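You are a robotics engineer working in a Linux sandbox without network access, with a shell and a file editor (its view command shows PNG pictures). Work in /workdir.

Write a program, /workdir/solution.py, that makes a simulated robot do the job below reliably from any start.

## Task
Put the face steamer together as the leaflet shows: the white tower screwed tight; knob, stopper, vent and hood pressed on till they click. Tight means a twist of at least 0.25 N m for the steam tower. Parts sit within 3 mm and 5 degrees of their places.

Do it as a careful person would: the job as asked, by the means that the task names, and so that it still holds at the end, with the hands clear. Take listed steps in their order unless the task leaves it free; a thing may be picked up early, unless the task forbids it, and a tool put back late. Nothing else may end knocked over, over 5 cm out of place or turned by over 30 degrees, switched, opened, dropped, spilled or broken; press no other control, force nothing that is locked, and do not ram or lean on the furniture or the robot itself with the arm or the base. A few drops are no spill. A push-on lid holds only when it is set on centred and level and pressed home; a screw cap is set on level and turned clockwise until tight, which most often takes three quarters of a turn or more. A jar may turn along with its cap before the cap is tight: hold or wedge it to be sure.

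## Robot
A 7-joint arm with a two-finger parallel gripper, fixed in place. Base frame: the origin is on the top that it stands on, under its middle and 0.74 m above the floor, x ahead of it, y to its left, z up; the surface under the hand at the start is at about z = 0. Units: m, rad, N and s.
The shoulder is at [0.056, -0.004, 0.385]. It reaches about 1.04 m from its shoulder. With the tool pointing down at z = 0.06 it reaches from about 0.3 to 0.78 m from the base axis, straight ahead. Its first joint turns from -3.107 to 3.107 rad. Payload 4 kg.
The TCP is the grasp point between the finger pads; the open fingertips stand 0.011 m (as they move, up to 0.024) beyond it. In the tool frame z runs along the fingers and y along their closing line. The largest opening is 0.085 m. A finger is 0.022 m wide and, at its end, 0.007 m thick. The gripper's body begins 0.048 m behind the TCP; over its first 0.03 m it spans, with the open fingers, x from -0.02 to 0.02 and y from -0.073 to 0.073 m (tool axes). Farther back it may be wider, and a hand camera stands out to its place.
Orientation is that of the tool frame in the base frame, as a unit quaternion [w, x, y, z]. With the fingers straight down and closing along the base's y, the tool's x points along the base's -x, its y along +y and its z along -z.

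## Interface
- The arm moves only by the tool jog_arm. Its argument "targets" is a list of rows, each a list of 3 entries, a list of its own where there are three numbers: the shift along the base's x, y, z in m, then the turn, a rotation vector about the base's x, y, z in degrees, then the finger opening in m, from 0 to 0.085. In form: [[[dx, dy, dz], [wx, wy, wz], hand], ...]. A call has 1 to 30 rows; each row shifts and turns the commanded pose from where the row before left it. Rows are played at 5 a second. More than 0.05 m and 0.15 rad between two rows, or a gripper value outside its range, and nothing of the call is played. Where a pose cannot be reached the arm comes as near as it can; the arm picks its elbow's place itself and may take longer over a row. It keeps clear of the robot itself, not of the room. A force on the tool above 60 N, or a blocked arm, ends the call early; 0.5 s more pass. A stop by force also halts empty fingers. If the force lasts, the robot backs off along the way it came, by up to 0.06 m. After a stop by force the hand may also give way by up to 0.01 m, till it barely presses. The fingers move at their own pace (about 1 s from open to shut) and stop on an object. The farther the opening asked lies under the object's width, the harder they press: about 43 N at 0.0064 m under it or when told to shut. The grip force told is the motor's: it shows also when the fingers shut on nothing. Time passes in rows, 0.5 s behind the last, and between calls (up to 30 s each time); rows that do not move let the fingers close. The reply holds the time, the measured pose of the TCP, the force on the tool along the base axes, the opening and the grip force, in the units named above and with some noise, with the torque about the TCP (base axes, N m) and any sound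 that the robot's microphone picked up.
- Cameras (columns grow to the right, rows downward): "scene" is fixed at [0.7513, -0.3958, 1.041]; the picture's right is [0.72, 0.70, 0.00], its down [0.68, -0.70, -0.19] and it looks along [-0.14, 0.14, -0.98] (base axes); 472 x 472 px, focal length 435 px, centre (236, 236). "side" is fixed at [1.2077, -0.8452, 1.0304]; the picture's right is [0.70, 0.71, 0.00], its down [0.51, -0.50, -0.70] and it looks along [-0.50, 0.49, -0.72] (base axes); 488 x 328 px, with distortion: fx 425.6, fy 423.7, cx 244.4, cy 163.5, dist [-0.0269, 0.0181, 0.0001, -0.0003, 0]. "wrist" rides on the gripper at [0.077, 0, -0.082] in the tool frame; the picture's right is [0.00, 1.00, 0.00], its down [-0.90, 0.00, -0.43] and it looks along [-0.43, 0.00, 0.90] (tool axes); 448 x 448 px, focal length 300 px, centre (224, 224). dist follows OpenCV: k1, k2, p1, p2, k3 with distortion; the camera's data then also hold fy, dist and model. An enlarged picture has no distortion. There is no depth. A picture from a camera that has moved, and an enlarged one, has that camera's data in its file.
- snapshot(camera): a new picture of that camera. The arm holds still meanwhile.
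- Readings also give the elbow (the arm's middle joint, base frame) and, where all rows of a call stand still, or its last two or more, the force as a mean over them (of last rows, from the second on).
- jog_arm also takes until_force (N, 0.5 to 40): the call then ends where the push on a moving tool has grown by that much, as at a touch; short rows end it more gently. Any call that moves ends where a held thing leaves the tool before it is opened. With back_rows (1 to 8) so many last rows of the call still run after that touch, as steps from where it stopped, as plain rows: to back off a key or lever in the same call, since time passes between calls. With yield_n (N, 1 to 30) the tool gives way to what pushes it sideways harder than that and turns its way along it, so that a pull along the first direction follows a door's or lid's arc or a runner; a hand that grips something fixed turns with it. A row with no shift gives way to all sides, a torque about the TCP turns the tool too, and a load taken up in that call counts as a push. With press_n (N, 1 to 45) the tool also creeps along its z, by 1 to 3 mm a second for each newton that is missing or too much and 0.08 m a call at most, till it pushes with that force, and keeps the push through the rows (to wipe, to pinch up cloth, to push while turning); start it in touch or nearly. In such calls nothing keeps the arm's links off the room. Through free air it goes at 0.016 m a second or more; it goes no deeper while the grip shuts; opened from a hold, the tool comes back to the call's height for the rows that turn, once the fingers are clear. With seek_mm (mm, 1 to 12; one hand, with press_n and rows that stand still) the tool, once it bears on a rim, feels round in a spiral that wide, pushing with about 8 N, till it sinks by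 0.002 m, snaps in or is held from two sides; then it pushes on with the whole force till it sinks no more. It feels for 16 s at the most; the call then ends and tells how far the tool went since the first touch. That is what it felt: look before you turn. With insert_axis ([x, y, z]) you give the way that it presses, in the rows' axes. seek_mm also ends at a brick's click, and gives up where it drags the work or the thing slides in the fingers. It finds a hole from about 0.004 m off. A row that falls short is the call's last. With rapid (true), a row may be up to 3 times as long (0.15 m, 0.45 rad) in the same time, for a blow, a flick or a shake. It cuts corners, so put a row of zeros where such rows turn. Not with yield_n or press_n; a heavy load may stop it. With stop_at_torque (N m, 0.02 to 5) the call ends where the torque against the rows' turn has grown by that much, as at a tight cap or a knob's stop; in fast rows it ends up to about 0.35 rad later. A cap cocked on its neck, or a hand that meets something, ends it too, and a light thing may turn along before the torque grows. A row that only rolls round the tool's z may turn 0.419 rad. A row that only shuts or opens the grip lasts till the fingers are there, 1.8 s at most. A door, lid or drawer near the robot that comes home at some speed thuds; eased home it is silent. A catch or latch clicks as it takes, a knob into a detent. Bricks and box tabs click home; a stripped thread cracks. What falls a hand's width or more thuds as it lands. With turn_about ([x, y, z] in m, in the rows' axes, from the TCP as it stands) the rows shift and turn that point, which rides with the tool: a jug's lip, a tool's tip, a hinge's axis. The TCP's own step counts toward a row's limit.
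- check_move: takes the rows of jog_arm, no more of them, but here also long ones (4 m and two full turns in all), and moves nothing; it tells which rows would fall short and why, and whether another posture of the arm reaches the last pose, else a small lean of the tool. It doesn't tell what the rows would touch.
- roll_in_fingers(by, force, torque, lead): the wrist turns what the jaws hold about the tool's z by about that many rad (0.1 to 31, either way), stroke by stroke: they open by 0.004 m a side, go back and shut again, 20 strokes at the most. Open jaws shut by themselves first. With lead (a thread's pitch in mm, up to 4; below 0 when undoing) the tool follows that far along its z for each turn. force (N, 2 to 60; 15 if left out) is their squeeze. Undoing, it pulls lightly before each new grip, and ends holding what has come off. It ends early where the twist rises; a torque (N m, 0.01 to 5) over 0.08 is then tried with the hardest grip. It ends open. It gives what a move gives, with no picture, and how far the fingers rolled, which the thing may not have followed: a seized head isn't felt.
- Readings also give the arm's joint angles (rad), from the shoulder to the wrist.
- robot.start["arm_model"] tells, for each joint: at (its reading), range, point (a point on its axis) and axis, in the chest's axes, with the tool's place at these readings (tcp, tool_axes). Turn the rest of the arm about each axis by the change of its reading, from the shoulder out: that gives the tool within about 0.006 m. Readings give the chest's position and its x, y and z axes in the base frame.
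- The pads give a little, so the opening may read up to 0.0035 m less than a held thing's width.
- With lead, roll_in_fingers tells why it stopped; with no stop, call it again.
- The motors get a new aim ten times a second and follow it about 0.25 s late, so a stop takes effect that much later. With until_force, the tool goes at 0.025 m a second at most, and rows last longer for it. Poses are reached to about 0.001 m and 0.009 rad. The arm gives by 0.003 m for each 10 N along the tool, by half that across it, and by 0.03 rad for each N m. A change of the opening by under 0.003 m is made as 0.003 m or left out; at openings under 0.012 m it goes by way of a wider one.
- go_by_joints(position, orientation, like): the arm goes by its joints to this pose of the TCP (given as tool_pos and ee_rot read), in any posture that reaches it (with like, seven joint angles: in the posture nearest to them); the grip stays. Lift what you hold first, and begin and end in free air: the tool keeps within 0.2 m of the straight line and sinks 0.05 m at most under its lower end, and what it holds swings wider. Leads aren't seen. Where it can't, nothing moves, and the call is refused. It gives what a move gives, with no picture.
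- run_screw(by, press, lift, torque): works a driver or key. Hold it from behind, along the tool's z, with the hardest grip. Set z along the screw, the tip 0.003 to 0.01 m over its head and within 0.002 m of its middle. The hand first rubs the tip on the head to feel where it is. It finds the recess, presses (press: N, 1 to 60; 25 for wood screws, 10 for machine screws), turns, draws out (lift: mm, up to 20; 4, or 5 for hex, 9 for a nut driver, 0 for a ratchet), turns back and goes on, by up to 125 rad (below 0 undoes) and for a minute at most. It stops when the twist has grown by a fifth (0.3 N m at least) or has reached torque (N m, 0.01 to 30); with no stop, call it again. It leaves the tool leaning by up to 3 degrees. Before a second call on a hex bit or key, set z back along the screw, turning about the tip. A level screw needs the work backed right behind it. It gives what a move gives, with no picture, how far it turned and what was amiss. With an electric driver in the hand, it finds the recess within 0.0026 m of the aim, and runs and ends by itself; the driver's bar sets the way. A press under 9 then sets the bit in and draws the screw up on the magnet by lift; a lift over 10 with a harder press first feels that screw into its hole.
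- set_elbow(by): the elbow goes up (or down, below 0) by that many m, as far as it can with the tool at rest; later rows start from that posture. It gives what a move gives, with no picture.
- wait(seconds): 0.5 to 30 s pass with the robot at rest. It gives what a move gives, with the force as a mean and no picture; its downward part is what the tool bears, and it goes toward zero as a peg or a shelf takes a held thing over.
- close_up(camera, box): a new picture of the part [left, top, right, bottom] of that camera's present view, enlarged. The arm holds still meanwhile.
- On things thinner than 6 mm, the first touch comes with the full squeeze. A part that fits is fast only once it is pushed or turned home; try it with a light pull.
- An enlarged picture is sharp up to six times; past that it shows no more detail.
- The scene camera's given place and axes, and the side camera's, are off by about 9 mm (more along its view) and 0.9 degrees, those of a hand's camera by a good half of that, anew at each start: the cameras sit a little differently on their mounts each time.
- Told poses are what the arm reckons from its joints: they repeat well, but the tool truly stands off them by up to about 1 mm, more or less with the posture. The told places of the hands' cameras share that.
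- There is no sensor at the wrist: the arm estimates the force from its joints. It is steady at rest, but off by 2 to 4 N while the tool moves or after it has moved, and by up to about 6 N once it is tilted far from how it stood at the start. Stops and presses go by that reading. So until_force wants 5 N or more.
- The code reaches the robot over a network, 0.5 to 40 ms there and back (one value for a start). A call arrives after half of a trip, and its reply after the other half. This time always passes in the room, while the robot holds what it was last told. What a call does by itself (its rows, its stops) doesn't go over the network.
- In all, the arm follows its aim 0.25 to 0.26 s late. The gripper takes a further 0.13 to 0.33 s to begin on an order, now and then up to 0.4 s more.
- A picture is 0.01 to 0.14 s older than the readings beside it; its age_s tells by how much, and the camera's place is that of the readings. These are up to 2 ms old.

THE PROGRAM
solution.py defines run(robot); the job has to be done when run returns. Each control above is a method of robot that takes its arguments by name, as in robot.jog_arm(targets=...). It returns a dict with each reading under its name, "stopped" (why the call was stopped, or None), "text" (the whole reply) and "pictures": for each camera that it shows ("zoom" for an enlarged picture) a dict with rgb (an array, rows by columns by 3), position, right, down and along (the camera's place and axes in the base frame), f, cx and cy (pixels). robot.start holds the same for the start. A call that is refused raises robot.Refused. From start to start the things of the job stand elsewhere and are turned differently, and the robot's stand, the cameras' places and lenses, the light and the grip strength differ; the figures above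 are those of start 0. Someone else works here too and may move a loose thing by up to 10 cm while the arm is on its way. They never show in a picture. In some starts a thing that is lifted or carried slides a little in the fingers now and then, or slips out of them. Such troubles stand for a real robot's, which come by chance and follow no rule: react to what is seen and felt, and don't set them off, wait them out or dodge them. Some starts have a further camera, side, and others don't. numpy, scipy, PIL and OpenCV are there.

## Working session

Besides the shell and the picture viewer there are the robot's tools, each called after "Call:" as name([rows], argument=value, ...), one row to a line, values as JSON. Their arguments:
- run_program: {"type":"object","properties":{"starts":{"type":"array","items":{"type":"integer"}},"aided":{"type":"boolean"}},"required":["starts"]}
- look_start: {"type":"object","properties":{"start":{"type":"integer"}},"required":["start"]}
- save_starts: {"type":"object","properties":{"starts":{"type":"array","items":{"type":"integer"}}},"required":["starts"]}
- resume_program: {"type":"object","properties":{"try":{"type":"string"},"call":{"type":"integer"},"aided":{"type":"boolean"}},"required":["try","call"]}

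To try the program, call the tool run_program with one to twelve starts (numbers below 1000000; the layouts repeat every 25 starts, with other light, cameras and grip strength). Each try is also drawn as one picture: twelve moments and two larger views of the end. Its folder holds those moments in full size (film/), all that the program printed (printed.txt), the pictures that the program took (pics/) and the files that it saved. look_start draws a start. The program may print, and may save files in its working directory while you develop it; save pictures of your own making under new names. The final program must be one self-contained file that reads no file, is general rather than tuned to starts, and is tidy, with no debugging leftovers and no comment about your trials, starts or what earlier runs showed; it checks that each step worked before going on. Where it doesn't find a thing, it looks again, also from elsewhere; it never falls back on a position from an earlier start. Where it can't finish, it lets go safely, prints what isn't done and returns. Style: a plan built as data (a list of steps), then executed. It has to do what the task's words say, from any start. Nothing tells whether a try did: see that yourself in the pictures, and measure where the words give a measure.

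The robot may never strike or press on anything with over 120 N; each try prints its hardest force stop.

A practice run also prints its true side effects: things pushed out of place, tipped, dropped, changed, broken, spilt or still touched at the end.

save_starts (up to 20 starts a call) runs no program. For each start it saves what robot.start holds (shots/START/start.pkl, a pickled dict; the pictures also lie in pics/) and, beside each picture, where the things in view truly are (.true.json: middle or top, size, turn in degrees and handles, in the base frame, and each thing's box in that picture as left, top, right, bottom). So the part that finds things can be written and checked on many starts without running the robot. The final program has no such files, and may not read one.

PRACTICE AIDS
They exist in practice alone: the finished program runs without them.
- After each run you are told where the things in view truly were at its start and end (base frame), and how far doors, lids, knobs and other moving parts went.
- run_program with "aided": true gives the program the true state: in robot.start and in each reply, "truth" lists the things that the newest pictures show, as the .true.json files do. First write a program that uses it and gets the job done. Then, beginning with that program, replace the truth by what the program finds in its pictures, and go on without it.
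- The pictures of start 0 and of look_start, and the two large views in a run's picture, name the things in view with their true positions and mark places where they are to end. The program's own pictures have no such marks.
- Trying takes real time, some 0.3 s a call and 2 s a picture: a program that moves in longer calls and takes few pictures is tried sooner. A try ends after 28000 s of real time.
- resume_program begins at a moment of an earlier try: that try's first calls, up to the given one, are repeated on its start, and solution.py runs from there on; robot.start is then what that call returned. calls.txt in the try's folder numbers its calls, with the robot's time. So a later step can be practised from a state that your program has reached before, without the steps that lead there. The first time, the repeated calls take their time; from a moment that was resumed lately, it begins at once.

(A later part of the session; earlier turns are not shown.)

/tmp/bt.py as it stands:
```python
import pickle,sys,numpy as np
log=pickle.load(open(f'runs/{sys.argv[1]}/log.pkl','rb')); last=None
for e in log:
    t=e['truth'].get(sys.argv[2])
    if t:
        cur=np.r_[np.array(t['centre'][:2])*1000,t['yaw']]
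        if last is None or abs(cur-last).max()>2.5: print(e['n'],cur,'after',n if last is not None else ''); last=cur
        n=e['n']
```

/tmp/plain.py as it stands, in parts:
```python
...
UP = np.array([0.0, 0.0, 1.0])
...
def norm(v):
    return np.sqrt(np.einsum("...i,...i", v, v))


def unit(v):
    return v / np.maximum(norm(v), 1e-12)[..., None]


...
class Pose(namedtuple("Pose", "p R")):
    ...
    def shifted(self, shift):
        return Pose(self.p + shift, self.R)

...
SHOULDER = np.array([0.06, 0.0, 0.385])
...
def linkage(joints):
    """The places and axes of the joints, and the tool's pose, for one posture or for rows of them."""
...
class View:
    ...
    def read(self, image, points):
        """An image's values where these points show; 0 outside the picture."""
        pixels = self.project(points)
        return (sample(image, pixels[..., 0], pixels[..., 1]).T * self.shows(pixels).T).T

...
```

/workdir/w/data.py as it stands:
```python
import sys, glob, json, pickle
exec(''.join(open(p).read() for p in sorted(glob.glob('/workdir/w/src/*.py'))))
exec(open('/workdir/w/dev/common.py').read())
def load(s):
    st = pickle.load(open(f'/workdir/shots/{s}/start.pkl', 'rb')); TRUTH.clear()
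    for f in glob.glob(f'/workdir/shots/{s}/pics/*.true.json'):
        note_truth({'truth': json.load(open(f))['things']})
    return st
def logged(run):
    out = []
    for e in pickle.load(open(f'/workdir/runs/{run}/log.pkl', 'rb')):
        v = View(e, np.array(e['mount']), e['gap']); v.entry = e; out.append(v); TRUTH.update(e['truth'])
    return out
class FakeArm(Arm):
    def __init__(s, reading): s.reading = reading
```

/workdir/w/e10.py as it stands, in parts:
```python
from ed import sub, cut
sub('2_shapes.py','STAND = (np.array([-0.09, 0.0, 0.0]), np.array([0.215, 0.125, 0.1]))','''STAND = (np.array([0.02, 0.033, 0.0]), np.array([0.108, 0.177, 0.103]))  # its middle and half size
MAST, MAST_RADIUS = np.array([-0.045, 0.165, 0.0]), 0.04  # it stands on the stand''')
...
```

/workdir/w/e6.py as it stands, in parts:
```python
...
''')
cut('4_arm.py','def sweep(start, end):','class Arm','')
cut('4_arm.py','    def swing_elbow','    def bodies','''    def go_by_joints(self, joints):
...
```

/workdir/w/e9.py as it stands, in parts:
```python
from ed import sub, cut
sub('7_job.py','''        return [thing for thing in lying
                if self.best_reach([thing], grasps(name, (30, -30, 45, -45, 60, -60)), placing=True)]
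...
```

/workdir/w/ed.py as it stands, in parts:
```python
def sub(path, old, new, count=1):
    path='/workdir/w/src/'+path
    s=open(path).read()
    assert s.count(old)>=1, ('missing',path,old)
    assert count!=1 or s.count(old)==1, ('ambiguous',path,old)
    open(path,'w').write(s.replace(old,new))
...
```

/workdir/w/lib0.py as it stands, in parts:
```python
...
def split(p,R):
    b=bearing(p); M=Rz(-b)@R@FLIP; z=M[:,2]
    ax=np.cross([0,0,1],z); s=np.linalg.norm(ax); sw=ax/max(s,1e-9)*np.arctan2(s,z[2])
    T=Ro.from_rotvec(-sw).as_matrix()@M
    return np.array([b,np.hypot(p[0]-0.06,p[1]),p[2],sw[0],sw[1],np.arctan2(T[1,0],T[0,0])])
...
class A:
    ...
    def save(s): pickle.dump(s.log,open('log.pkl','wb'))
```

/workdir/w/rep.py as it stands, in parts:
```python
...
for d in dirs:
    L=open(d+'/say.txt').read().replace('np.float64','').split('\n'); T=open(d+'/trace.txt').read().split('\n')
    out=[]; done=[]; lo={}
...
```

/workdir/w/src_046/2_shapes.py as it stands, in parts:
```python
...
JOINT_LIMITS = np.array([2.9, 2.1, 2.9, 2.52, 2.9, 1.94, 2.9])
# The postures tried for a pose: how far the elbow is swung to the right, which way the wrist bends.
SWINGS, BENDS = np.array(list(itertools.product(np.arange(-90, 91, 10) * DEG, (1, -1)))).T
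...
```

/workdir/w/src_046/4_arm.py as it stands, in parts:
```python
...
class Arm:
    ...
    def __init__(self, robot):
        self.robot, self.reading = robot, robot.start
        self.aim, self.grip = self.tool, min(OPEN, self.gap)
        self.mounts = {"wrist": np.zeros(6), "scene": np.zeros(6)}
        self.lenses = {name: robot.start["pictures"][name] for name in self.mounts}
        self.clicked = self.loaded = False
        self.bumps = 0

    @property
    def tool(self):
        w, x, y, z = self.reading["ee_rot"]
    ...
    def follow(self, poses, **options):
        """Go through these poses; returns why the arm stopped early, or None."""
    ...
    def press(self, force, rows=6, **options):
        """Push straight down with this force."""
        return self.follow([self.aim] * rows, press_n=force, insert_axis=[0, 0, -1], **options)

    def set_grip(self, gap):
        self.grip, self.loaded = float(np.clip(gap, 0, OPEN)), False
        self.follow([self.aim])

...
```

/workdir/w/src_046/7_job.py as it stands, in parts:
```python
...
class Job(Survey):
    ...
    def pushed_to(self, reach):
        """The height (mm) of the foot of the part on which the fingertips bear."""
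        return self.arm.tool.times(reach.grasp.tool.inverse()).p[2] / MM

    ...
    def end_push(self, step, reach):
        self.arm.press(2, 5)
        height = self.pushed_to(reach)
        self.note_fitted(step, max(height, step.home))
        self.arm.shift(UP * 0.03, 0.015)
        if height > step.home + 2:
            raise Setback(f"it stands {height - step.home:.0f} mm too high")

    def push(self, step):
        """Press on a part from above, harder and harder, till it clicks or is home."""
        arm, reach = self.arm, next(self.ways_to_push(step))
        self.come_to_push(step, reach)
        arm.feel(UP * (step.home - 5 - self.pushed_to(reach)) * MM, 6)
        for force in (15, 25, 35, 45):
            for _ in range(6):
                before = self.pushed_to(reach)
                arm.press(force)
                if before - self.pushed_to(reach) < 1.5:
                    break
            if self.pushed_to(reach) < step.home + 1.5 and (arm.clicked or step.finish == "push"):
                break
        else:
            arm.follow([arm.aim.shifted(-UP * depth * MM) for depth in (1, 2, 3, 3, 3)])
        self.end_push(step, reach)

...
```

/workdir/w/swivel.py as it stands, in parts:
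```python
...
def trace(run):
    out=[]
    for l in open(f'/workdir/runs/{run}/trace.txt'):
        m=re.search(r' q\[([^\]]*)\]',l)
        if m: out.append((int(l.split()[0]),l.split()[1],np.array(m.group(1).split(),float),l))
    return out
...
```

```bash
cd /workdir/runs/047_start24; sed 's/np.float64//g' say.txt | grep -n "filter\|BACK" | sed -n 1,40p | cut -c1-150; sed -n 135,200p trace.txt | cut -c1-230 | grep -v "snapshot\|close_up"
```

```text
5:[39] visit [ 0.87 -0.19 -0.  ] True ['cup', 'filter', 'hood', 'knob', 'seal', 'stopper', 'tank', 'tower', 'vent', 'wick']
8:[46] confirm filter False [0.31 1.  ] err[473  78   0] tilt0/0
10:[48] visit [ 0.28 -0.23  0.  ] True ['cup', 'filter', 'knob', 'seal', 'stopper', 'tank', 'tower', 'wick']
15:[58] confirm filter True [0.77 1.  ] err[0 1 0] tilt0/0
26:[75] surveyed 103.8 cpu 30 [('base', 'err[1 0] tilt0/0'), ('leaflet', 'err[-4  2] tilt0/0'), ('hood', 'err[0 0 0] tilt0/0'), ('vent', 'err[ 0 -1  0
40:[117] PICK filter cost 0.04 lean 0 tool 0 [ 0.37  -0.091  0.069] [ 0.   0.  69.1] 0.03
41:[123] sight filter [0.67 1.  ] err[0 1 0] tilt0/0 gap 0.03 0.1
42:[125] sight filter [0.72 0.92] err[0 1 0] tilt0/0 gap 0.03 0.1
43:[129] sight filter [0.67 0.69] err[0 0 0] tilt0/0 gap 0.0117 35.9
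44:[129] in hand filter [ 0.4 -0.4 68.7] [-0.9  0.   0.7]
45:[135] hold filter [0.54 0.73] 0.7 slid [0. 0. 0.] [0. 0. 0.] err[ 1  1 -1] tilt0/0 foot 106.3 [0.107, 0.165] 0.0117 35.9
47:[142] hold filter [0.66 0.57] 0.7 slid [0. 0. 0.] [0. 0. 0.] err[1 1 0] tilt0/0 foot 64.1 [0.064, 0.122] 0.0117 35.9
49:[151] on seat filter [0.7  0.25] z 62.6 tilt 0.3 true [0.064, 0.122] 0
50:[163] BACK OFF it stands 27 mm too high
52:[170] on seat filter [0.64 0.45] z 53.0 tilt 3.8 true [0.053, 0.114] 5
53:[179] BACK OFF it stands 25 mm too high
55:[186] on seat filter [0.66 0.44] z 50.7 tilt 3.1 true [0.051, 0.112] 4
56:[195] BACK OFF it stands 21 mm too high
58:[202] on seat filter [0.61 0.35] z 46.8 tilt 2.7 true [0.047, 0.107] 4
59:[211] BACK OFF it stands 20 mm too high
61:[218] on seat filter [0.63 0.42] z 46.7 tilt 2.7 true [0.047, 0.107] 4
62:[227] BACK OFF it stands 21 mm too high
64:[234] on seat filter [0.6  0.33] z 46.7 tilt 2.5 true [0.047, 0.107] 4
65:[243] BACK OFF it stands 21 mm too high
67:[250] on seat filter [0.63 0.46] z 47.5 tilt 2.7 true [0.047, 0.107] 4
68:[263] BACK OFF it stands 20 mm too high
70:[270] on seat filter [0.59 0.41] z 46.7 tilt 2.8 true [0.047, 0.107] 4
71:[279] BACK OFF it stands 20 mm too high
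73:[286] on seat filter [0.63 0.39] z 46.3 tilt 2.2 true [0.047, 0.107] 4
74:[295] BACK OFF it stands 20 mm too high
76:[302] on seat filter [0.57 0.32] z 46.3 tilt 1.3 true [0.047, 0.107] 4
78:[314] on seat filter [0.74 0.33] z 28.5 tilt 2.5 true [0.028, 0.087] 2
79:[314] DONE filter 395.8 cpu 45
136 jog_arm 2 [ -0.3  -0.1 -23. ] 0.004 {'until_force': 9} | t178.5 p[ 590.7 -332.8  152.1] F[-0.6, -0.2, 1.1] M[-0.16, -0.07, -0.22] g0.0117 35.8 q[-0.8   1.06 -0.56  1.08  0.54  1.13 -0.01] []
138 jog_arm 1 [-0.2  0.4 -8. ] 0.004 {'until_force': 9} | t179.5 p[ 591.  -333.4  144.6] F[-0.5, -0.9, -0.3] M[-0.05, -0.14, -0.17] g0.0117 36.0 q[-0.8   1.07 -0.55  1.08  0.54  1.12 -0.01] []
139 jog_arm 8 [  0.    0.  -15.9] 0.004 {'until_force': 6} | t181.4 p[ 591.1 -333.8  137.2] F[0.6, 0.0, 0.0] M[-0.26, -0.08, -0.18] g0.0117 36.1 q[-0.79  1.08 -0.55  1.09  0.54  1.1  -0.01] ['stopped in row 7: the force on the too
140 jog_arm 5 [ 0.   0.  -8.5] 0.004 {'until_force': 12} | t182.9 p[ 591.3 -333.4  133.8] F[0.9, -0.2, 6.3] M[-0.09, 0.07, -0.15] g0.0117 35.8 q[-0.79  1.09 -0.54  1.09  0.54  1.09 -0.01] []
141 jog_arm 3 [ 0.   0.  -5.1] 0.004 {'until_force': 18.0} | t184.0 p[ 591.7 -333.5  132.8] F[-1.4, 0.7, 13.0] M[-0.03, 0.18, -0.15] g0.0117 35.9 q[-0.79  1.09 -0.54  1.09  0.54  1.09 -0.01] []
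143 jog_arm 1 [0. 0. 0.] 0.022  | t185.6 p[ 591.8 -333.6  132.6] F[0.9, -0.4, 0.6] M[-0.09, 0.08, -0.18] g0.0225 0.1 q[-0.79  1.09 -0.54  1.09  0.54  1.09 -0.01] ['mean force: [0.9, -0.36, 0.69]']
144 jog_arm 3 [ 0.  0. 30.] 0.022  | t186.7 p[ 590.5 -333.2  153.7] F[0.3, 0.6, -0.3] M[-0.21, 0.02, -0.27] g0.0225 0.1 q[-0.79  1.06 -0.55  1.08  0.52  1.12 -0.  ] []
145 jog_arm 1 [0.  0.  7.3] 0.022  | t187.4 p[ 590.1 -333.3  160.7] F[0.6, -0.3, 1.1] M[-0.11, 0.07, -0.27] g0.0225 0.0 q[-0.79  1.05 -0.55  1.08  0.52  1.14  0.  ] []
146 jog_arm 1 [0. 0. 0.] 0.022  | t188.1 p[ 590.2 -333.4  161.2] F[0.5, -0.1, 1.2] M[-0.13, 0.07, -0.27] g0.0225 0.1 q[-0.79  1.05 -0.55  1.08  0.52  1.14  0.  ] ['mean force: [0.42, -0.13, 1.21]']
147 jog_arm 1 [0.  0.  0.1] 0.0  | t189.4 p[ 590.2 -333.4  161.2] F[0.4, -0.1, 1.2] M[-0.12, 0.06, -0.27] g0.0 43.2 q[-0.79  1.05 -0.55  1.08  0.52  1.14  0.  ] []
148 go_by_joints    {'position': [0.5914353328963715, -0.3331511634112243, 0.21900129144853925], 'orientation': [1.805212553005325e-17, 0.9914448613738104, -0.1305261922200515, -2.805737942732338e-17]} | t190.5 p[ 591.6 -333.1  21
152 jog_arm 6 [  0.2  -0.1 -69.5] 0.0 {'until_force': 9} | t194.6 p[ 591.3 -332.7  149.1] F[0.6, -1.1, 1.6] M[0.1, -0.12, -0.07] g0.0 43.2 q[-0.79  1.06 -0.55  1.08  0.53  1.12 -0.  ] []
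153 jog_arm 23 [  0.    0.  -44.2] 0.0 {'until_force': 6} | t196.2 p[ 590.9 -332.7  146.1] F[1.0, -0.5, 0.6] M[0.02, 0.0, -0.06] g0.0 43.3 q[-0.79  1.07 -0.54  1.08  0.53  1.11 -0.  ] ['stopped in row 6: the force on the tool chan
154 jog_arm 6 [0. 0. 0.] 0.0 {'press_n': 15, 'insert_axis': [0, 0, -1]} | t197.9 p[ 593.9 -334.5  143.3] F[0.6, -0.3, 12.7] M[-0.02, 0.03, 0.0] g0.0 43.6 q[-0.78  1.08 -0.54  1.08  0.53  1.11 -0.  ] ['mean force: [0.01, 0.11, 11.0
155 jog_arm 6 [0. 0. 0.] 0.0 {'press_n': 15, 'insert_axis': [0, 0, -1]} | t199.6 p[ 594.7 -334.9  140.9] F[0.8, -0.9, 13.7] M[0.07, 0.03, 0.0] g0.0 43.9 q[-0.78  1.08 -0.53  1.07  0.53  1.1  -0.  ] ['mean force: [0.46, -0.43, 13.5
156 jog_arm 6 [0. 0. 0.] 0.0 {'press_n': 15, 'insert_axis': [0, 0, -1]} | t201.3 p[ 594.7 -334.4  138.9] F[1.2, -1.0, 13.4] M[0.06, 0.01, 0.02] g0.0 43.4 q[-0.78  1.08 -0.53  1.08  0.53  1.1  -0.  ] ['mean force: [0.79, -0.87, 13.
157 jog_arm 6 [0. 0. 0.] 0.0 {'press_n': 15, 'insert_axis': [0, 0, -1]} | t203.0 p[ 594.6 -334.7  138.8] F[0.5, -0.3, 14.6] M[0.09, 0.05, 0.0] g0.0 44.1 q[-0.78  1.08 -0.53  1.08  0.53  1.1  -0.  ] ['mean force: [0.45, -0.35, 14.5
158 jog_arm 6 [0. 0. 0.] 0.0 {'press_n': 25, 'insert_axis': [0, 0, -1]} | t204.7 p[ 594.7 -334.5  138.5] F[-3.2, 1.3, 24.9] M[0.12, 0.15, 0.02] g0.0 43.8 q[-0.78  1.08 -0.53  1.08  0.53  1.1  -0.  ] ['mean force: [-3.1, 1.14, 23.5
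159 jog_arm 6 [0. 0. 0.] 0.0 {'press_n': 35, 'insert_axis': [0, 0, -1]} | t206.4 p[ 594.4 -334.4  138. ] F[-8.1, 4.4, 34.6] M[0.2, 0.29, 0.02] g0.0 43.4 q[-0.78  1.08 -0.53  1.07  0.53  1.1  -0.  ] ['mean force: [-7.98, 4.13, 33.3
160 jog_arm 6 [0. 0. 0.] 0.0 {'press_n': 45, 'insert_axis': [0, 0, -1]} | t208.1 p[ 594.4 -334.5  137.6] F[-13.1, 6.7, 44.1] M[0.25, 0.41, 0.0] g0.0 43.5 q[-0.78  1.09 -0.53  1.07  0.52  1.1  -0.  ] ['mean force: [-12.84, 6.5, 43.
161 jog_arm 5 [ 0.  0. -3.] 0.0  | t209.6 p[ 594.1 -334.3  136.8] F[-15.0, 7.6, 48.3] M[0.28, 0.47, 0.0] g0.0 44.0 q[-0.78  1.09 -0.52  1.07  0.52  1.1  -0.  ] ['mean force: [-15.14, 7.69, 48.47]']
162 jog_arm 5 [0. 0. 0.] 0.0 {'press_n': 2, 'insert_axis': [0, 0, -1]} | t211.1 p[ 592.  -333.1  137. ] F[1.7, -1.0, 3.7] M[0.02, -0.08, 0.0] g0.0 43.4 q[-0.78  1.08 -0.52  1.08  0.52  1.1   0.  ] ['mean force: [-1.82, 0.4, 15.01]
163 jog_arm 3 [ 0.  0. 30.] 0.0  | t212.2 p[ 591.5 -332.9  166.7] F[0.1, 0.0, -0.3] M[0.01, -0.06, -0.14] g0.0 43.1 q[-0.78  1.04 -0.53  1.06  0.5   1.16  0.02] []
164 jog_arm 1 [0. 0. 0.] 0.0  | t212.9 p[ 591.4 -333.2  166.3] F[-0.4, 0.3, 0.0] M[-0.04, -0.13, -0.14] g0.0 42.8 q[-0.78  1.04 -0.53  1.06  0.5   1.16  0.02] ['mean force: [-0.32, 0.25, -0.02]']
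165 jog_arm 1 [0. 0. 0.] 0.0  | t213.6 p[ 591.4 -333.2  166.2] F[-0.3, 0.3, -0.1] M[-0.04, -0.12, -0.14] g0.0 43.3 q[-0.78  1.04 -0.53  1.06  0.5   1.16  0.02] ['mean force: [-0.31, 0.24, -0.05]']
166 jog_arm 1 [0. 0. 0.] 0.0  | t214.3 p[ 591.4 -333.2  166.3] F[-0.3, 0.1, 0.1] M[-0.02, -0.11, -0.14] g0.0 43.3 q[-0.78  1.04 -0.53  1.06  0.5   1.16  0.02] ['mean force: [-0.3, 0.25, -0.03]']
167 go_by_joints    {'position': [0.5916731775349569, -0.3332033118865527, 0.21000000000000002], 'orientation': [1.6755931300649378e-17, 0.9914448613738104, -0.13052619222005152, -5.277552781805135e-17]} | t215.3 p[ 591.7 -333.4  
171 jog_arm 6 [ -0.1   0.  -69.9] 0.0 {'until_force': 9} | t219.3 p[ 591.4 -333.2  140.2] F[0.6, -0.8, 0.8] M[0.09, 0.04, -0.09] g0.0 43.4 q[-0.78  1.08 -0.53  1.07  0.52  1.12  0.  ] []
172 jog_arm 18 [  0.    0.  -35.3] 0.0 {'until_force': 6} | t220.8 p[ 591.8 -333.   136.8] F[0.8, -0.9, 1.4] M[0.08, 0.09, -0.17] g0.0 43.0 q[-0.78  1.08 -0.53  1.08  0.52  1.11  0.  ] ['stopped in row 5: the force on the tool cha
173 jog_arm 6 [0. 0. 0.] 0.0 {'press_n': 15, 'insert_axis': [0, 0, -1]} | t222.5 p[ 592.2 -333.3  136.7] F[-4.6, 2.0, 14.7] M[0.1, 0.23, -0.18] g0.0 43.6 q[-0.78  1.08 -0.52  1.08  0.52  1.11 -0.  ] ['mean force: [-3.9, 1.66, 12.6
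174 jog_arm 6 [0. 0. 0.] 0.0 {'press_n': 25, 'insert_axis': [0, 0, -1]} | t224.2 p[ 592.2 -333.5  136.4] F[-9.4, 4.6, 25.3] M[0.17, 0.31, -0.17] g0.0 44.1 q[-0.78  1.09 -0.52  1.07  0.52  1.11  0.  ] ['mean force: [-8.56, 4.28, 23
175 jog_arm 6 [0. 0. 0.] 0.0 {'press_n': 35, 'insert_axis': [0, 0, -1]} | t225.9 p[ 592.1 -333.3  136. ] F[-13.1, 6.9, 34.4] M[0.19, 0.42, -0.17] g0.0 44.1 q[-0.78  1.09 -0.52  1.08  0.52  1.1   0.  ] ['mean force: [-12.53, 6.52, 
176 jog_arm 6 [0. 0. 0.] 0.0 {'press_n': 45, 'insert_axis': [0, 0, -1]} | t227.6 p[ 592.3 -333.6  135.3] F[-17.6, 9.3, 44.8] M[0.25, 0.52, -0.17] g0.0 44.1 q[-0.78  1.09 -0.52  1.08  0.52  1.1  -0.  ] ['mean force: [-16.98, 9.02, 
177 jog_arm 5 [ 0.  0. -3.] 0.0  | t229.1 p[ 592.1 -333.4  134.5] F[-18.8, 10.1, 48.0] M[0.28, 0.56, -0.17] g0.0 43.3 q[-0.78  1.09 -0.52  1.08  0.52  1.1  -0.  ] ['mean force: [-19.04, 10.19, 48.29]']
178 jog_arm 5 [0. 0. 0.] 0.0 {'press_n': 2, 'insert_axis': [0, 0, -1]} | t230.7 p[ 592.  -333.4  134.5] F[0.6, -0.8, 1.3] M[0.05, 0.06, -0.17] g0.0 44.1 q[-0.78  1.08 -0.52  1.08  0.51  1.1   0.  ] ['mean force: [-4.21, 1.8, 13.84
179 jog_arm 3 [ 0.  0. 30.] 0.0  | t231.8 p[ 591.5 -332.9  165. ] F[0.5, -0.2, -0.2] M[-0.03, 0.06, -0.22] g0.0 43.4 q[-0.78  1.04 -0.52  1.06  0.49  1.15  0.02] []
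180 jog_arm 1 [0. 0. 0.] 0.0  | t232.4 p[ 591.4 -333.   164.6] F[0.6, -0.3, -0.2] M[-0.03, 0.08, -0.21] g0.0 42.8 q[-0.78  1.04 -0.52  1.06  0.49  1.15  0.02] ['mean force: [0.47, -0.28, -0.2]']
181 jog_arm 1 [0. 0. 0.] 0.0  | t233.2 p[ 591.4 -333.   164.6] F[0.5, -0.1, -0.2] M[-0.05, 0.07, -0.22] g0.0 43.4 q[-0.78  1.04 -0.52  1.06  0.49  1.15  0.02] ['mean force: [0.47, -0.26, -0.21]']
182 jog_arm 1 [0. 0. 0.] 0.0  | t233.9 p[ 591.4 -333.   164.7] F[0.6, -0.4, -0.1] M[-0.01, 0.08, -0.21] g0.0 42.6 q[-0.78  1.04 -0.52  1.06  0.49  1.15  0.02] ['mean force: [0.5, -0.24, -0.2]']
183 go_by_joints    {'position': [0.5915548863127048, -0.3331619785379972, 0.20750016392409054], 'orientation': [2.395665607753191e-18, 0.9914448613738104, -0.13052619222005152, -5.804848404283858e-17]} | t234.8 p[ 591.4 -333.6  2
187 jog_arm 6 [  0.1   0.  -69.7] 0.0 {'until_force': 9} | t238.9 p[ 591.6 -333.1  137.6] F[1.4, -0.4, 1.3] M[0.0, 0.17, -0.19] g0.0 43.3 q[-0.78  1.08 -0.53  1.08  0.52  1.11  0.  ] []
188 jog_arm 17 [  0.    0.  -32.7] 0.0 {'until_force': 6} | t240.4 p[ 591.9 -333.   134.6] F[0.7, -0.8, 2.0] M[0.09, 0.09, -0.24] g0.0 43.4 q[-0.78  1.09 -0.53  1.08  0.52  1.1   0.  ] ['stopped in row 5: the force on the tool cha
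189 jog_arm 6 [0. 0. 0.] 0.0 {'press_n': 15, 'insert_axis': [0, 0, -1]} | t242.1 p[ 592.2 -333.2  134.4] F[-3.7, 2.4, 14.8] M[0.1, 0.17, -0.25] g0.0 43.9 q[-0.78  1.09 -0.52  1.08  0.52  1.1  -0.  ] ['mean force: [-3.16, 1.84, 12.
190 jog_arm 6 [0. 0. 0.] 0.0 {'press_n': 25, 'insert_axis': [0, 0, -1]} | t243.8 p[ 592.2 -333.2  134.1] F[-8.7, 4.6, 24.5] M[0.14, 0.31, -0.25] g0.0 43.0 q[-0.78  1.09 -0.52  1.08  0.52  1.1   0.  ] ['mean force: [-8.27, 4.52, 23
191 jog_arm 6 [0. 0. 0.] 0.0 {'press_n': 35, 'insert_axis': [0, 0, -1]} | t245.5 p[ 591.9 -333.1  133.4] F[-13.0, 7.2, 35.0] M[0.23, 0.37, -0.22] g0.0 43.9 q[-0.78  1.09 -0.52  1.08  0.52  1.1   0.  ] ['mean force: [-11.67, 6.69, 
192 jog_arm 6 [0. 0. 0.] 0.0 {'press_n': 45, 'insert_axis': [0, 0, -1]} | t247.2 p[ 592.  -333.1  132.5] F[-17.4, 9.4, 44.0] M[0.26, 0.44, -0.25] g0.0 43.8 q[-0.78  1.09 -0.52  1.08  0.52  1.1  -0.  ] ['mean force: [-16.74, 9.13, 
193 jog_arm 5 [ 0.  0. -3.] 0.0  | t248.7 p[ 592.2 -333.2  130. ] F[-17.2, 9.6, 45.0] M[0.2, 0.48, -0.21] g0.0 43.5 q[-0.78  1.09 -0.52  1.08  0.52  1.09 -0.  ] ['mean force: [-17.15, 9.74, 45.09]']
194 jog_arm 5 [0. 0. 0.] 0.0 {'press_n': 2, 'insert_axis': [0, 0, -1]} | t250.2 p[ 591.9 -333.1  131. ] F[0.1, -0.6, 0.9] M[0.04, -0.04, -0.22] g0.0 43.3 q[-0.78  1.09 -0.52  1.08  0.51  1.09  0.  ] ['mean force: [-3.92, 2.16, 12.
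195 jog_arm 3 [ 0.  0. 30.] 0.0  | t251.3 p[ 591.9 -332.7  161.4] F[0.5, 0.1, -1.4] M[-0.1, 0.07, -0.21] g0.0 43.5 q[-0.78  1.05 -0.52  1.06  0.49  1.15  0.02] []
196 jog_arm 1 [0. 0. 0.] 0.0  | t252.0 p[ 591.7 -332.8  160.6] F[0.5, 0.1, -1.4] M[-0.09, 0.07, -0.2] g0.0 43.7 q[-0.78  1.05 -0.52  1.06  0.49  1.15  0.02] ['mean force: [0.5, 0.13, -1.45]']
197 jog_arm 1 [0. 0. 0.] 0.0  | t252.7 p[ 591.7 -332.8  160.6] F[0.5, 0.2, -1.6] M[-0.11, 0.08, -0.2] g0.0 43.4 q[-0.78  1.05 -0.52  1.06  0.49  1.15  0.02] ['mean force: [0.47, 0.1, -1.44]']
198 jog_arm 1 [0. 0. 0.] 0.0  | t253.4 p[ 591.7 -332.8  160.6] F[0.5, 0.1, -1.5] M[-0.09, 0.08, -0.2] g0.0 43.6 q[-0.78  1.05 -0.52  1.06  0.49  1.15  0.02] ['mean force: [0.48, 0.11, -1.44]']
199 go_by_joints    {'position': [0.5916826666790055, -0.33313745476208684, 0.20400016392409076], 'orientation': [-3.717721659187066e-17, 0.9914448613738104, -0.13052619222005152, -1.0832966613461815e-16]} | t254.4 p[ 591.6 -333.2
```

```bash
cd /workdir; cat > /tmp/give.py <<'E'
exec(open('/workdir/w/data.py').read())
import glob,re
def parse(l):
    m=re.search(r'p\[([^\]]*)\] F\[([^\]]*)\] M\[([^\]]*)\].* q\[([^\]]*)\]',l)
    if not m: return None
    f=lambda s:np.array([float(x) for x in re.findall(r'-?\d+\.?\d*(?:e-?\d+)?',s)])
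    return [f(g) for g in m.groups()]
A=[];B=[];R=[]
for fn in glob.glob('runs/04[2-7]_start*/trace.txt'):
    L=open(fn).read().split('\n')
    for a,b in zip(L,L[1:]):
        ok=lambda l:"press_n" in l and '[0. 0. 0.]' in l and 'seek' not in l and 'stop_at' not in l and 'jog_arm 6' in l
        if ok(a) and ok(b) and 'click' not in b:
            pa,Fa,Ma,q=parse(a); pb,Fb,Mb,_=parse(b)
            if Fb[2]-Fa[2]<5 or abs(pb[2]-pa[2])>1.5: continue
            pl,ax,T=linkage(q); s=np.cross(ax,T.p-pl); tq=s@(Fb-Fa)+ax@(Mb-Ma)
            A.append((s[:,:2]*tq[:,None]).T); B.append((pb-pa)[:2]); u=unit((T.p-SHOULDER)*[1,1,0])
            R.append([norm((T.p-SHOULDER)[:2]),T.p[2],(Fb-Fa)@u/(Fb-Fa)[2],(Fb-Fa)@np.cross(UP,u)/(Fb-Fa)[2],(pb-pa)@u/(Fb-Fa)[2],*q,*(Fb-Fa)])
A=np.array(A);B=np.array(B);R=np.array(R); print(len(A))
for lo in np.arange(0.25,0.7,0.07):
    k=(R[:,0]>=lo)&(R[:,0]<lo+0.07)
    if k.any(): print('r %.2f n %d'%(lo,k.sum()),'Fr/Fz, Ft/Fz, dr/Fz',np.median(R[k,2:5],0).round(3),R[k,2:5].std(0).round(3))
# force ratio predicted by equal joint compliance for the four big joints and k for the wrist
for kw in (0,1,2,4,8):
    c=np.array([1,1,1,1,kw,kw,kw]); e=[]
    for r in R:
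        pl,ax,T=linkage(r[5:12]); s=np.cross(ax,T.p-pl); C=s.T@(s*c[:,None])
        e.append(np.r_[-np.linalg.solve(C[:2,:2],C[:2,2]),r[12:14]/r[14],C[2,2],norm(C[:2,2])])
    e=np.array(e); print(kw,'resid',np.median(norm(e[:,:2]-e[:,2:4])).round(3),'of',np.median(norm(e[:,2:4])).round(3),'slope',((e[:,:2]*e[:,2:4]).sum()/(e[:,:2]**2).sum()).round(2),'Czz',np.median(e[:,4]).round(3),'Cxz',np.percentile(e[:,5],[5,50,95]).round(3))
E
OMP_NUM_THREADS=1 python3 /tmp/give.py; grep -h "press_n': 15" runs/04[4-5]_start*/trace.txt | wc -l
```

```text
236
r 0.25 n 12 Fr/Fz, Ft/Fz, dr/Fz [-0.149 -0.026 -0.001] [0.072 0.107 0.029]
r 0.32 n 23 Fr/Fz, Ft/Fz, dr/Fz [-0.214 -0.017 -0.016] [0.1   0.067 0.035]
r 0.39 n 60 Fr/Fz, Ft/Fz, dr/Fz [-0.268 -0.023  0.   ] [0.093 0.079 0.035]
r 0.46 n 60 Fr/Fz, Ft/Fz, dr/Fz [-0.319 -0.028  0.   ] [0.115 0.06  0.047]
r 0.53 n 21 Fr/Fz, Ft/Fz, dr/Fz [-0.407 -0.008  0.   ] [0.068 0.058 0.023]
r 0.60 n 51 Fr/Fz, Ft/Fz, dr/Fz [-0.471 -0.019  0.006] [0.103 0.042 0.027]
r 0.67 n 9 Fr/Fz, Ft/Fz, dr/Fz [-0.583 -0.023 -0.012] [0.219 0.087 0.05 ]
0 resid 0.344 of 0.332 slope 0.48 Czz 0.249 Cxz [0.117 0.21  0.28 ]
1 resid 0.203 of 0.332 slope 0.64 Czz 0.249 Cxz [0.116 0.21  0.28 ]
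2 resid 0.125 of 0.332 slope 0.79 Czz 0.249 Cxz [0.116 0.211 0.281]
4 resid 0.086 of 0.332 slope 1.09 Czz 0.249 Cxz [0.116 0.211 0.28 ]
8 resid 0.15 of 0.332 slope 1.64 Czz 0.249 Cxz [0.116 0.212 0.281]
221
```

```bash
cd /workdir/w; PYTHONPATH=. python3 - <<'E'
from ed import sub
sub('2_shapes.py','''# The postures tried for a pose''','''JOINT_GIVE = np.array([1, 1, 1, 1, 3.5, 3.5, 3.5]) * 0.001  # rad for each N m
# The postures tried for a pose''')
sub('4_arm.py','''        self.bumps = 0

''','''        self.bumps = 0
        self.braced = 0.0  # the push for which the aim is set aside

''')
sub('4_arm.py','''    def set_grip(self, gap):''','''    def press_straight(self, force):
        """Press, and aim aside by as much as the arm's give would make the tool stray under the push."""
        places, axes, tool = linkage(self.joints)
        slopes = np.cross(axes, tool.p - places)
        stray = (JOINT_GIVE * slopes[:, 2]) @ slopes * [1, 1, 0]
        expected = max(0, min(force - 2, self.force[2] + 5))  # a part that slides takes less
        shift, self.braced = stray * (self.braced - expected), expected
        self.follow([self.aim.shifted(shift * share) for share in (0.3, 0.6, 0.85, 1, 1, 1)],
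                    press_n=force, insert_axis=[0, 0, -1])

    def set_grip(self, gap):''')
sub('7_job.py','''        self.arm.press(2, 5)
        height = self.pushed_to(reach)''','''        self.arm.press_straight(2)
        height = self.pushed_to(reach)''')
sub('7_job.py','''        for force in (15, 25, 35, 45):
            for _ in range(6):
                before = self.pushed_to(reach)
                arm.press(force)''','''        arm.braced = 0.0
        for force in (9, 16, 25, 35, 45):
            for _ in range(6):
                before = self.pushed_to(reach)
                arm.press_straight(force)''')
E
cd ..; python3 w/build.py w/dev/common.py w/dev/watch.py; OMP_NUM_THREADS=1 python3 w/kin.py 0 5; sed -n 140,153p runs/047_start24/calls.txt | tr '\n' ';'
```

```text
5 tuck 0.0 cal 6 calls 343 hops 78 157s lamp 169/165/26 sw -14..28 lim -0.18 cpu 9 towe90:1.8/30 tw24 
140 182.9 s jog_arm;141 184.0 s jog_arm;142 184.0 s close_up;143 185.6 s jog_arm;144 186.7 s jog_arm;145 187.4 s jog_arm;146 188.1 s jog_arm;147 189.4 s jog_arm;148 190.5 s go_by_joints;149 190.5 s snapshot;150 191.0 s close_up;151 191.2 s close_up;152 194.6 s jog_arm;153 196.2 s jog_arm;
```

Call:
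run_program(starts=[24,32,49,64], aided=true)

```text
start 24: the program ran to its end; ended at 872 s after 623 calls; force stops 0; side effects: none; picture: runs/048_start24/film.png
truly, at the start (base frame, m): steamer base middle [0.558, -0.306, 0.036], turned 151.0 degrees; scale filter middle [0.371, -0.091, 0.029], turned 49.0 degrees; teal boiler seal middle [0.354, 0.013, 0.004], turned -170.0 degrees; aroma cup middle [0.466, -0.113, 0.015], turned -41.0 degrees; lemon scent wick middle [0.295, -0.341, 0.018], turned 16.0 degrees; blue water tank middle [0.281, -0.237, 0.046], turned 8.0 degrees; timer knob middle [0.476, -0.05, 0.008], turned -97.0 degrees; steam tower middle [0.136, -0.421, 0.027], turned -79.0 degrees; purple steam vent middle [0.755, -0.364, 0.018], turned 86.0 degrees; steam hood middle [0.82, -0.195, 0.033], turned 65.0 degrees; tank stopper middle [0.614, -0.158, 0.01], turned 102.0 degrees; steamer leaflet middle [0.649, 0.08, 0.133], turned 1.0 degrees
truly, at the end (base frame, m): steamer base middle [0.559, -0.306, 0.036], turned 151.0 degrees; scale filter middle [0.592, -0.334, 0.057], turned 34.0 degrees; teal boiler seal middle [0.591, -0.334, 0.056], turned 173.0 degrees; aroma cup middle [0.591, -0.333, 0.127], turned -57.0 degrees; lemon scent wick middle [0.591, -0.334, 0.134], turned 32.0 degrees; blue water tank middle [0.509, -0.293, 0.074], turned 24.0 degrees; timer knob middle [0.57, -0.27, 0.062], turned -23.0 degrees; steam tower middle [0.591, -0.334, 0.097], turned 127.0 degrees; purple steam vent middle [0.591, -0.334, 0.139], turned 86.0 degrees; steam hood middle [0.591, -0.334, 0.16], turned 51.0 degrees; tank stopper middle [0.509, -0.293, 0.121], turned 72.0 degrees
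knob: in place
filter: in place
seal: in place
tower: in place
cup: in place
wick: in place
tank: in place
stopper: it is no longer where it was
stopper: in place
vent: in place
hood: in place

start 32: the program ran to its end; ended at 872 s after 642 calls; force stops 0; side effects: none; picture: runs/048_start32/film.png
truly, at the start (base frame, m): steamer base middle [0.643, 0.17, 0.036], turned -99.0 degrees; scale filter middle [0.515, 0.408, 0.029], turned -161.0 degrees; teal boiler seal middle [0.495, 0.289, 0.004], turned -80.0 degrees; aroma cup middle [0.157, 0.121, 0.015], turned 66.0 degrees; lemon scent wick middle [0.306, 0.251, 0.018], turned -124.0 degrees; blue water tank middle [0.726, 0.347, 0.046], turned 13.0 degrees; timer knob middle [0.776, 0.039, 0.008], turned 25.0 degrees; steam tower middle [0.385, 0.129, 0.027], turned -99.0 degrees; purple steam vent middle [0.62, 0.343, 0.018], turned 109.0 degrees; steam hood middle [0.871, 0.387, 0.033], turned -106.0 degrees; tank stopper middle [0.616, 0.435, 0.01], turned 130.0 degrees; red spindle cap middle [0.02, 0.388, 0.008], turned 0.0 degrees; mill crank middle [-0.018, 0.313, 0.012], turned 0.0 degrees; crank knob middle [-0.055, 0.398, 0.019], turned 0.0 degrees
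truly, at the end (base frame, m): steamer base middle [0.643, 0.172, 0.036], turned -101.0 degrees; scale filter middle [0.659, 0.212, 0.058], turned 167.0 degrees; teal boiler seal middle [0.659, 0.211, 0.056], turned -93.0 degrees; aroma cup middle [0.659, 0.212, 0.127], turned 140.0 degrees; lemon scent wick middle [0.659, 0.212, 0.134], turned -154.0 degrees; blue water tank middle [0.645, 0.12, 0.074], turned 14.0 degrees; timer knob middle [0.605, 0.171, 0.062], turned 38.0 degrees; steam tower middle [0.659, 0.211, 0.097], turned 9.0 degrees; purple steam vent middle [0.659, 0.211, 0.139], turned 94.0 degrees; steam hood middle [0.659, 0.211, 0.16], turned -124.0 degrees; tank stopper middle [0.645, 0.12, 0.121], turned 100.0 degrees; steamer leaflet middle [0.667, 0.59, 0.133], turned 6.0 degrees
knob: in place
filter: in place
seal: in place
tower: in place
cup: in place
wick: in place
tank: in place
stopper: in place
vent: in place
hood: in place

start 49: the program ran to its end; ended at 845 s after 601 calls; force stops 0; side effects: none; picture: runs/048_start49/film.png
truly, at the start (base frame, m): steamer base middle [0.558, -0.306, 0.036], turned 151.0 degrees; scale filter middle [0.371, -0.091, 0.029], turned 49.0 degrees; teal boiler seal middle [0.354, 0.013, 0.004], turned -170.0 degrees; aroma cup middle [0.466, -0.113, 0.015], turned -41.0 degrees; lemon scent wick middle [0.295, -0.341, 0.018], turned 16.0 degrees; blue water tank middle [0.281, -0.237, 0.046], turned 8.0 degrees; timer knob middle [0.476, -0.05, 0.008], turned -97.0 degrees; steam tower middle [0.136, -0.421, 0.027], turned -79.0 degrees; purple steam vent middle [0.755, -0.364, 0.018], turned 86.0 degrees; steam hood middle [0.82, -0.195, 0.033], turned 65.0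 degrees; tank stopper middle [0.614, -0.158, 0.01], turned 102.0 degrees
truly, at the end (base frame, m): steamer base middle [0.559, -0.307, 0.036], turned 151.0 degrees; scale filter middle [0.592, -0.334, 0.058], turned 34.0 degrees; teal boiler seal middle [0.592, -0.334, 0.056], turned 158.0 degrees; aroma cup middle [0.592, -0.334, 0.127], turned -57.0 degrees; lemon scent wick middle [0.592, -0.335, 0.134], turned 57.0 degrees; blue water tank middle [0.509, -0.293, 0.074], turned 24.0 degrees; timer knob middle [0.57, -0.27, 0.062], turned -143.0 degrees; steam tower middle [0.592, -0.334, 0.097], turned 129.0 degrees; purple steam vent middle [0.592, -0.334, 0.139], turned 86.0 degrees; steam hood middle [0.592, -0.334, 0.16], turned 35.0 degrees; tank stopper middle [0.509, -0.293, 0.121], turned 85.0 degrees
knob: in place
filter: in place
seal: in place
tower: in place
cup: in place
wick: it is no longer where it was
wick: in place
tank: in place
stopper: in place
vent: in place
hood: in place

start 64: the program ran to its end; ended at 930 s after 667 calls; force stops 0; side effects: none; picture: runs/048_start64/film.png
truly, at the start (base frame, m): steamer base middle [0.395, -0.202, 0.036], turned 0.0 degrees; scale filter middle [0.55, -0.272, 0.029], turned -5.0 degrees; teal boiler seal middle [0.372, -0.396, 0.004], turned -54.0 degrees; aroma cup middle [0.297, -0.103, 0.015], turned 11.0 degrees; lemon scent wick middle [0.236, -0.179, 0.018], turned -96.0 degrees; blue water tank middle [0.582, -0.199, 0.046], turned -118.0 degrees; timer knob middle [0.178, -0.241, 0.008], turned -119.0 degrees; steam tower middle [0.218, -0.387, 0.027], turned -82.0 degrees; purple steam vent middle [0.666, -0.379, 0.018], turned -123.0 degrees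; steam hood middle [0.758, -0.186, 0.033], turned -8.0 degrees; tank stopper middle [0.762, -0.31, 0.01], turned 10.0 degrees; steamer leaflet middle [0.666, 0.082, 0.133], turned 0.0 degrees
truly, at the end (base frame, m): steamer base middle [0.379, -0.196, 0.036], turned -4.0 degrees; scale filter middle [0.338, -0.186, 0.058], turned -24.0 degrees; teal boiler seal middle [0.338, -0.186, 0.056], turned -49.0 degrees; aroma cup middle [0.337, -0.185, 0.127], turned -80.0 degrees; lemon scent wick middle [0.337, -0.186, 0.134], turned -66.0 degrees; blue water tank middle [0.43, -0.188, 0.074], turned -118.0 degrees; timer knob middle [0.385, -0.234, 0.062], turned -92.0 degrees; steam tower middle [0.338, -0.186, 0.097], turned 127.0 degrees; purple steam vent middle [0.338, -0.186, 0.139], turned -123.0 degrees; steam hood middle [0.338, -0.186, 0.16], turned -24.0 degrees; tank stopper middle [0.43, -0.188, 0.121], turned 25.0 degrees
knob: in place
filter: in place
seal: it stands 6 mm too high
seal: the base has been moved
seal: in place
tower: in place
cup: in place
wick: in place
tank: in place
stopper: in place
vent: in place
hood: in place
```

```bash
cd /workdir; grep "press_n" runs/048_start24/trace.txt | sed -n 1,16p | sed "s/{'press_n'://; s/, 'insert_axis': \[0, 0, -1\]}//; s/ M\[.*\] \[/ [/; s/'mean force[^']*'//" | cut -c1-130; OMP_NUM_THREADS=1 python3 /tmp/bt.py 048_start64 base; sed 's/np.float64//g' runs/048_start64/say.txt | grep -n "seal\|BACK\|base" | sed -n 3,30p | cut -c1-140
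```

```text
110 jog_arm 6 [-1.7  0.8  0. ] 0.0  9 | t152.1 p[ 570.  -270.4   95. ] F[-0.8, -0.1, 9.7] []
111 jog_arm 6 [-1.7  0.8  0. ] 0.0  16 | t153.8 p[ 569.8 -270.3   94.9] F[-0.2, 0.3, 15.1] []
112 jog_arm 6 [-1.5  0.7  0. ] 0.0  25 | t155.5 p[ 569.8 -270.3   94.7] F[-2.6, 1.4, 26.0] []
113 jog_arm 6 [-2.7  1.3  0. ] 0.0  35 | t157.2 p[ 569.7 -269.8   93.6] F[-2.2, 1.0, 35.8] [, 'heard: snap']
114 jog_arm 6 [ 7.6 -3.7  0. ] 0.0  2 | t158.9 p[ 569.9 -270.1   93.9] F[-0.1, -0.6, 2.3] []
155 jog_arm 6 [-1.5  0.9  0. ] 0.0  9 | t202.0 p[ 591.5 -333.1  146.4] F[0.7, -0.6, 8.5] []
156 jog_arm 6 [-1.5  0.9  0. ] 0.0  16 | t203.8 p[ 590.8 -332.9  142.6] F[-0.3, -0.2, 13.7] []
157 jog_arm 6 [-0.1  0.1  0. ] 0.0  16 | t205.5 p[ 590.5 -332.3  137.7] F[0.0, 0.4, 13.7] []
158 jog_arm 6 [0. 0. 0.] 0.0  16 | t207.2 p[ 590.7 -332.4  134.2] F[-0.1, 0.5, 13.3] []
159 jog_arm 6 [0. 0. 0.] 0.0  16 | t208.9 p[ 590.7 -332.4  129.5] F[-0.6, -0.1, 13.0] []
160 jog_arm 6 [0. 0. 0.] 0.0  16 | t210.6 p[ 590.7 -332.4  124.6] F[-0.5, 0.3, 13.2] []
161 jog_arm 6 [0. 0. 0.] 0.0  16 | t212.3 p[ 590.5 -332.5  119.2] F[0.2, 1.0, 12.8] []
162 jog_arm 6 [-0.9  0.6  0. ] 0.0  25 | t214.0 p[ 590.6 -332.5  109.8] F[-4.1, 2.3, 24.4] []
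163 jog_arm 6 [-1.3  0.8  0. ] 0.0  25 | t215.7 p[ 590.5 -332.5  109.8] F[-2.2, 1.3, 24.9] []
164 jog_arm 6 [ 5.6 -3.5  0. ] 0.0  2 | t217.4 p[ 592.  -333.2  109.8] F[0.0, 0.8, 2.4] []
248 jog_arm 6 [0. 0. 0.] 0.0445  45 | t355.4 p[ 593.3 -334.6   80.6] F[-15.3, 8.6, 46.2] []
1 [ 395. -202.    0.] after 
258 [ 382. -197.   -3.] after 191
444 [ 379. -196.   -4.] after 426
13:[48] visit [ 0.58 -0.2   0.  ] True ['cup', 'filter', 'knob', 'seal', 'tank', 'tower', 'vent', 'wick']
16:[54] confirm seal False [0.78 0.36] err[-1  2  0] tilt0/0
18:[56] visit [ 0.21 -0.36 -0.  ] True ['cup', 'knob', 'seal', 'tower', 'wick']
20:[62] confirm seal True [0.8 1. ] err[0 0 0] tilt0/0
26:[71] surveyed 94.2 cpu 31 [('base', 'err[0 0] tilt0/0'), ('leaflet', 'err[ 5 -1] tilt0/0'), ('hood', 'err[ 0 -1  0] tilt0/0'), ('stopper'
53:[161] PICK seal cost 0.81 lean 0 tool 0 [ 0.359 -0.415  0.028] [  0.  -22.8  27.5] 0.0259
54:[166] sight seal [0.75 0.85] err[0 0 0] tilt0/0 gap 0.026 0.0
55:[168] sight seal [0.76 0.78] err[0 1 0] tilt0/0 gap 0.026 0.1
56:[172] sight seal [0.44 0.76] err[-1  0  0] tilt0/0 gap 0.0084 58.0
57:[172] in hand seal [ -0.4 -22.9  27.2] [ 0.  0. -0.]
58:[177] hold seal [0.68 0.69] 0.79 slid [0. 0. 0.] [0. 0. 0.] err[0 0 0] tilt0/1 foot 106.6 [0.107, 0.116] 0.0084 57.9
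60:[182] hold seal [0.63 0.63] 0.79 slid [0. 0. 0.] [0. 0. 0.] err[ 0  0 -1] tilt0/1 foot 69.2 [0.069, 0.078] 0.0084 57.7
62:[191] on seat seal [0.73 0.87] z 69.2 tilt 0.6 true [0.069, 0.078] 1
63:[253] BACK OFF it stands 6 mm too high
64:[258] track fails base [0.27 0.93] err[13 -5] tilt0/0
65:[259] confirm base True [0.72 0.95] err[0 0] tilt0/0
66:[259] BACK OFF the base has been moved
68:[266] on seat seal [0.78 0.78] z 63.3 tilt 13.7 true [0.055, 0.081] 14
70:[295] on seat seal [0.66 0.4 ] z 51.7 tilt 0.1 true [0.052, 0.06] 0
71:[295] DONE seal 419.4 cpu 48
```

```bash
cd /workdir; awk '$1>=192 && $1<=295' runs/048_start64/trace.txt | grep "until_force': [1-9][0-9]\|press_n" | sed "s/{'until_force'://; s/{'press_n':/P/; s/, 'insert_axis': \[0, 0, -1\]}//; s/ g0.*q\[\([^]]*\)\]/ q7=\1/; s/q7=.* \([^ ]*\) \[/q7=\1 [/; s/'mean force[^']*'//; s/stopped in row \([0-9]*\).*/stop\1/; s/jog_arm//" | cut -c1-150; cd runs/048_start64; ls 0266* 0191*; python3 -c "
from PIL import Image
import glob
fs=sorted(glob.glob('0191_on*')+glob.glob('0266_on*'))
ims=[Image.open(f).convert('RGB').resize((400,400)) for f in fs]
W=Image.new('RGB',(400*len(ims),400))
for k,i in enumerate(ims): W.paste(i,(400*k,0))
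W.save('/tmp/m.png')"
```

```text
195  7 [  0.    0.  -12.1] 0.0445  12} | t237.7 p[ 353.4 -194.7   97.9] F[0.3, -0.4, 1.5] M[0.02, 0.09, -0.06] q7=-0.46 ['stop7
199  7 [  0.   0. -14.] 0.0445  19} | t246.9 p[ 353.  -194.1   88.9] F[0.5, -1.1, 1.7] M[0.0, 0.25, 0.02] q7=0.57 []
203  15 [  0.    0.  -28.9] 0.0445  19} | t255.9 p[ 352.  -195.6   98. ] F[-2.2, -1.3, 3.0] M[-0.18, 0.01, -0.11] q7=-0.45 ['stop8
207  8 [  0.    0.  -15.7] 0.0445  26} | t264.5 p[ 354.1 -195.2   89.8] F[1.7, -1.1, 8.7] M[-0.17, 0.15, 0.09] q7=0.54 []
212  16 [  0.    0.  -31.1] 0.0445  26} | t274.4 p[ 352.9 -194.    98. ] F[0.9, 0.4, 4.2] M[-0.08, 0.25, -0.02] q7=-0.45 ['stop10
217  10 [  0.    0.  -18.2] 0.0445  33} | t284.1 p[ 352.1 -194.1   88.8] F[-1.5, 0.7, 12.6] M[0.04, 0.4, -0.06] q7=0.55 []
224  17 [  0.    0.  -33.6] 0.0445  33} | t295.4 p[ 353.8 -193.7   97.7] F[-1.2, -0.8, 4.5] M[-0.05, 0.01, 0.11] q7=-0.45 ['stop11
230  11 [  0.    0.  -20.3] 0.0445  40} | t306.1 p[ 352.6 -193.8   92.3] F[-4.9, 1.7, 27.6] M[0.0, 0.65, 0.14] q7=0.57 []
234  13 [  0.    0.  -25.6] 0.0445  40} | t316.5 p[ 355.1 -195.8   88.1] F[0.1, 0.8, 30.4] M[0.2, 0.24, 0.1] q7=-0.47 []
241  18 [  0.    0.  -34.9] 0.0445  40} | t329.3 p[ 354.7 -194.4   87.6] F[1.7, -1.2, 3.8] M[0.01, 0.29, -0.05] q7=0.57 ['stop17
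245  18 [  0.    0.  -35.3] 0.0445  40} | t339.3 p[ 352.2 -193.4   93. ] F[-2.1, -1.2, 4.4] M[0.27, -0.06, -0.19] q7=-0.42 ['stop14
250  13 [  0.    0.  -24.7] 0.0445  40} | t349.8 p[ 354.3 -194.1   87.4] F[0.6, -2.1, 25.6] M[0.65, 0.77, 0.24] q7=0.57 []
251  6 [0. 0. 0.] 0.0445 P 45 | t352.0 p[ 344.1 -188.4   81.4] F[-15.0, 8.2, 43.1] M[0.6, 1.06, 0.23] q7=force: [-10.43, 4.49, 41.92]']
252  6 [0. 0. 0.] 0.0445 P 2 | t353.7 p[ 354.  -194.    87.7] F[3.2, -0.3, 2.7] M[-0.05, 0.2, -0.14] q7=force: [-0.91, 1.15, 9.0]']
268  7 [  0.    0.  -12.1] 0.0445  12} | t371.7 p[ 340.4 -187.2   95. ] F[-1.2, -1.3, 8.1] M[-0.34, 0.24, -0.07] q7=-0.51 []
272  8 [  0.    0.  -14.3] 0.0445  12} | t380.5 p[ 341.3 -187.4   91.9] F[0.0, -1.0, 10.0] M[-0.06, 0.14, 0.17] q7=0.52 []
278  10 [  0.    0.  -18.3] 0.0445  12} | t391.6 p[ 340.4 -186.5   89.9] F[-0.1, -0.5, 1.7] M[-0.01, 0.19, 0.03] q7=-0.54 ['stop10
283  14 [  0.    0.  -26.5] 0.0445  12} | t402.8 p[ 339.3 -185.7   89.9] F[-1.5, 0.1, 4.1] M[-0.08, -0.07, 0.07] q7=0.46 ['stop10
289  15 [  0.    0.  -28.8] 0.0445  19} | t414.5 p[ 340.5 -186.3   82.5] F[0.2, -0.1, 3.1] M[-0.34, 0.05, -0.06] q7=-0.54 ['stop15
290  6 [0. 0. 0.] 0.0445 P 24 | t416.2 p[ 340.4 -186.4   81.8] F[-2.3, 1.6, 24.6] M[-0.1, 0.19, 0.16] q7=force: [-1.89, 1.47, 21.98]']
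291  6 [0. 0. 0.] 0.0445 P 2 | t417.5 p[ 340.4 -186.1   82.2] F[1.1, 0.5, 0.9] M[-0.3, 0.2, 0.18] q7=force: [0.51, 0.52, 7.46]', 'stop4
0191_on_seal.jpg
0266_on_seal.jpg
```

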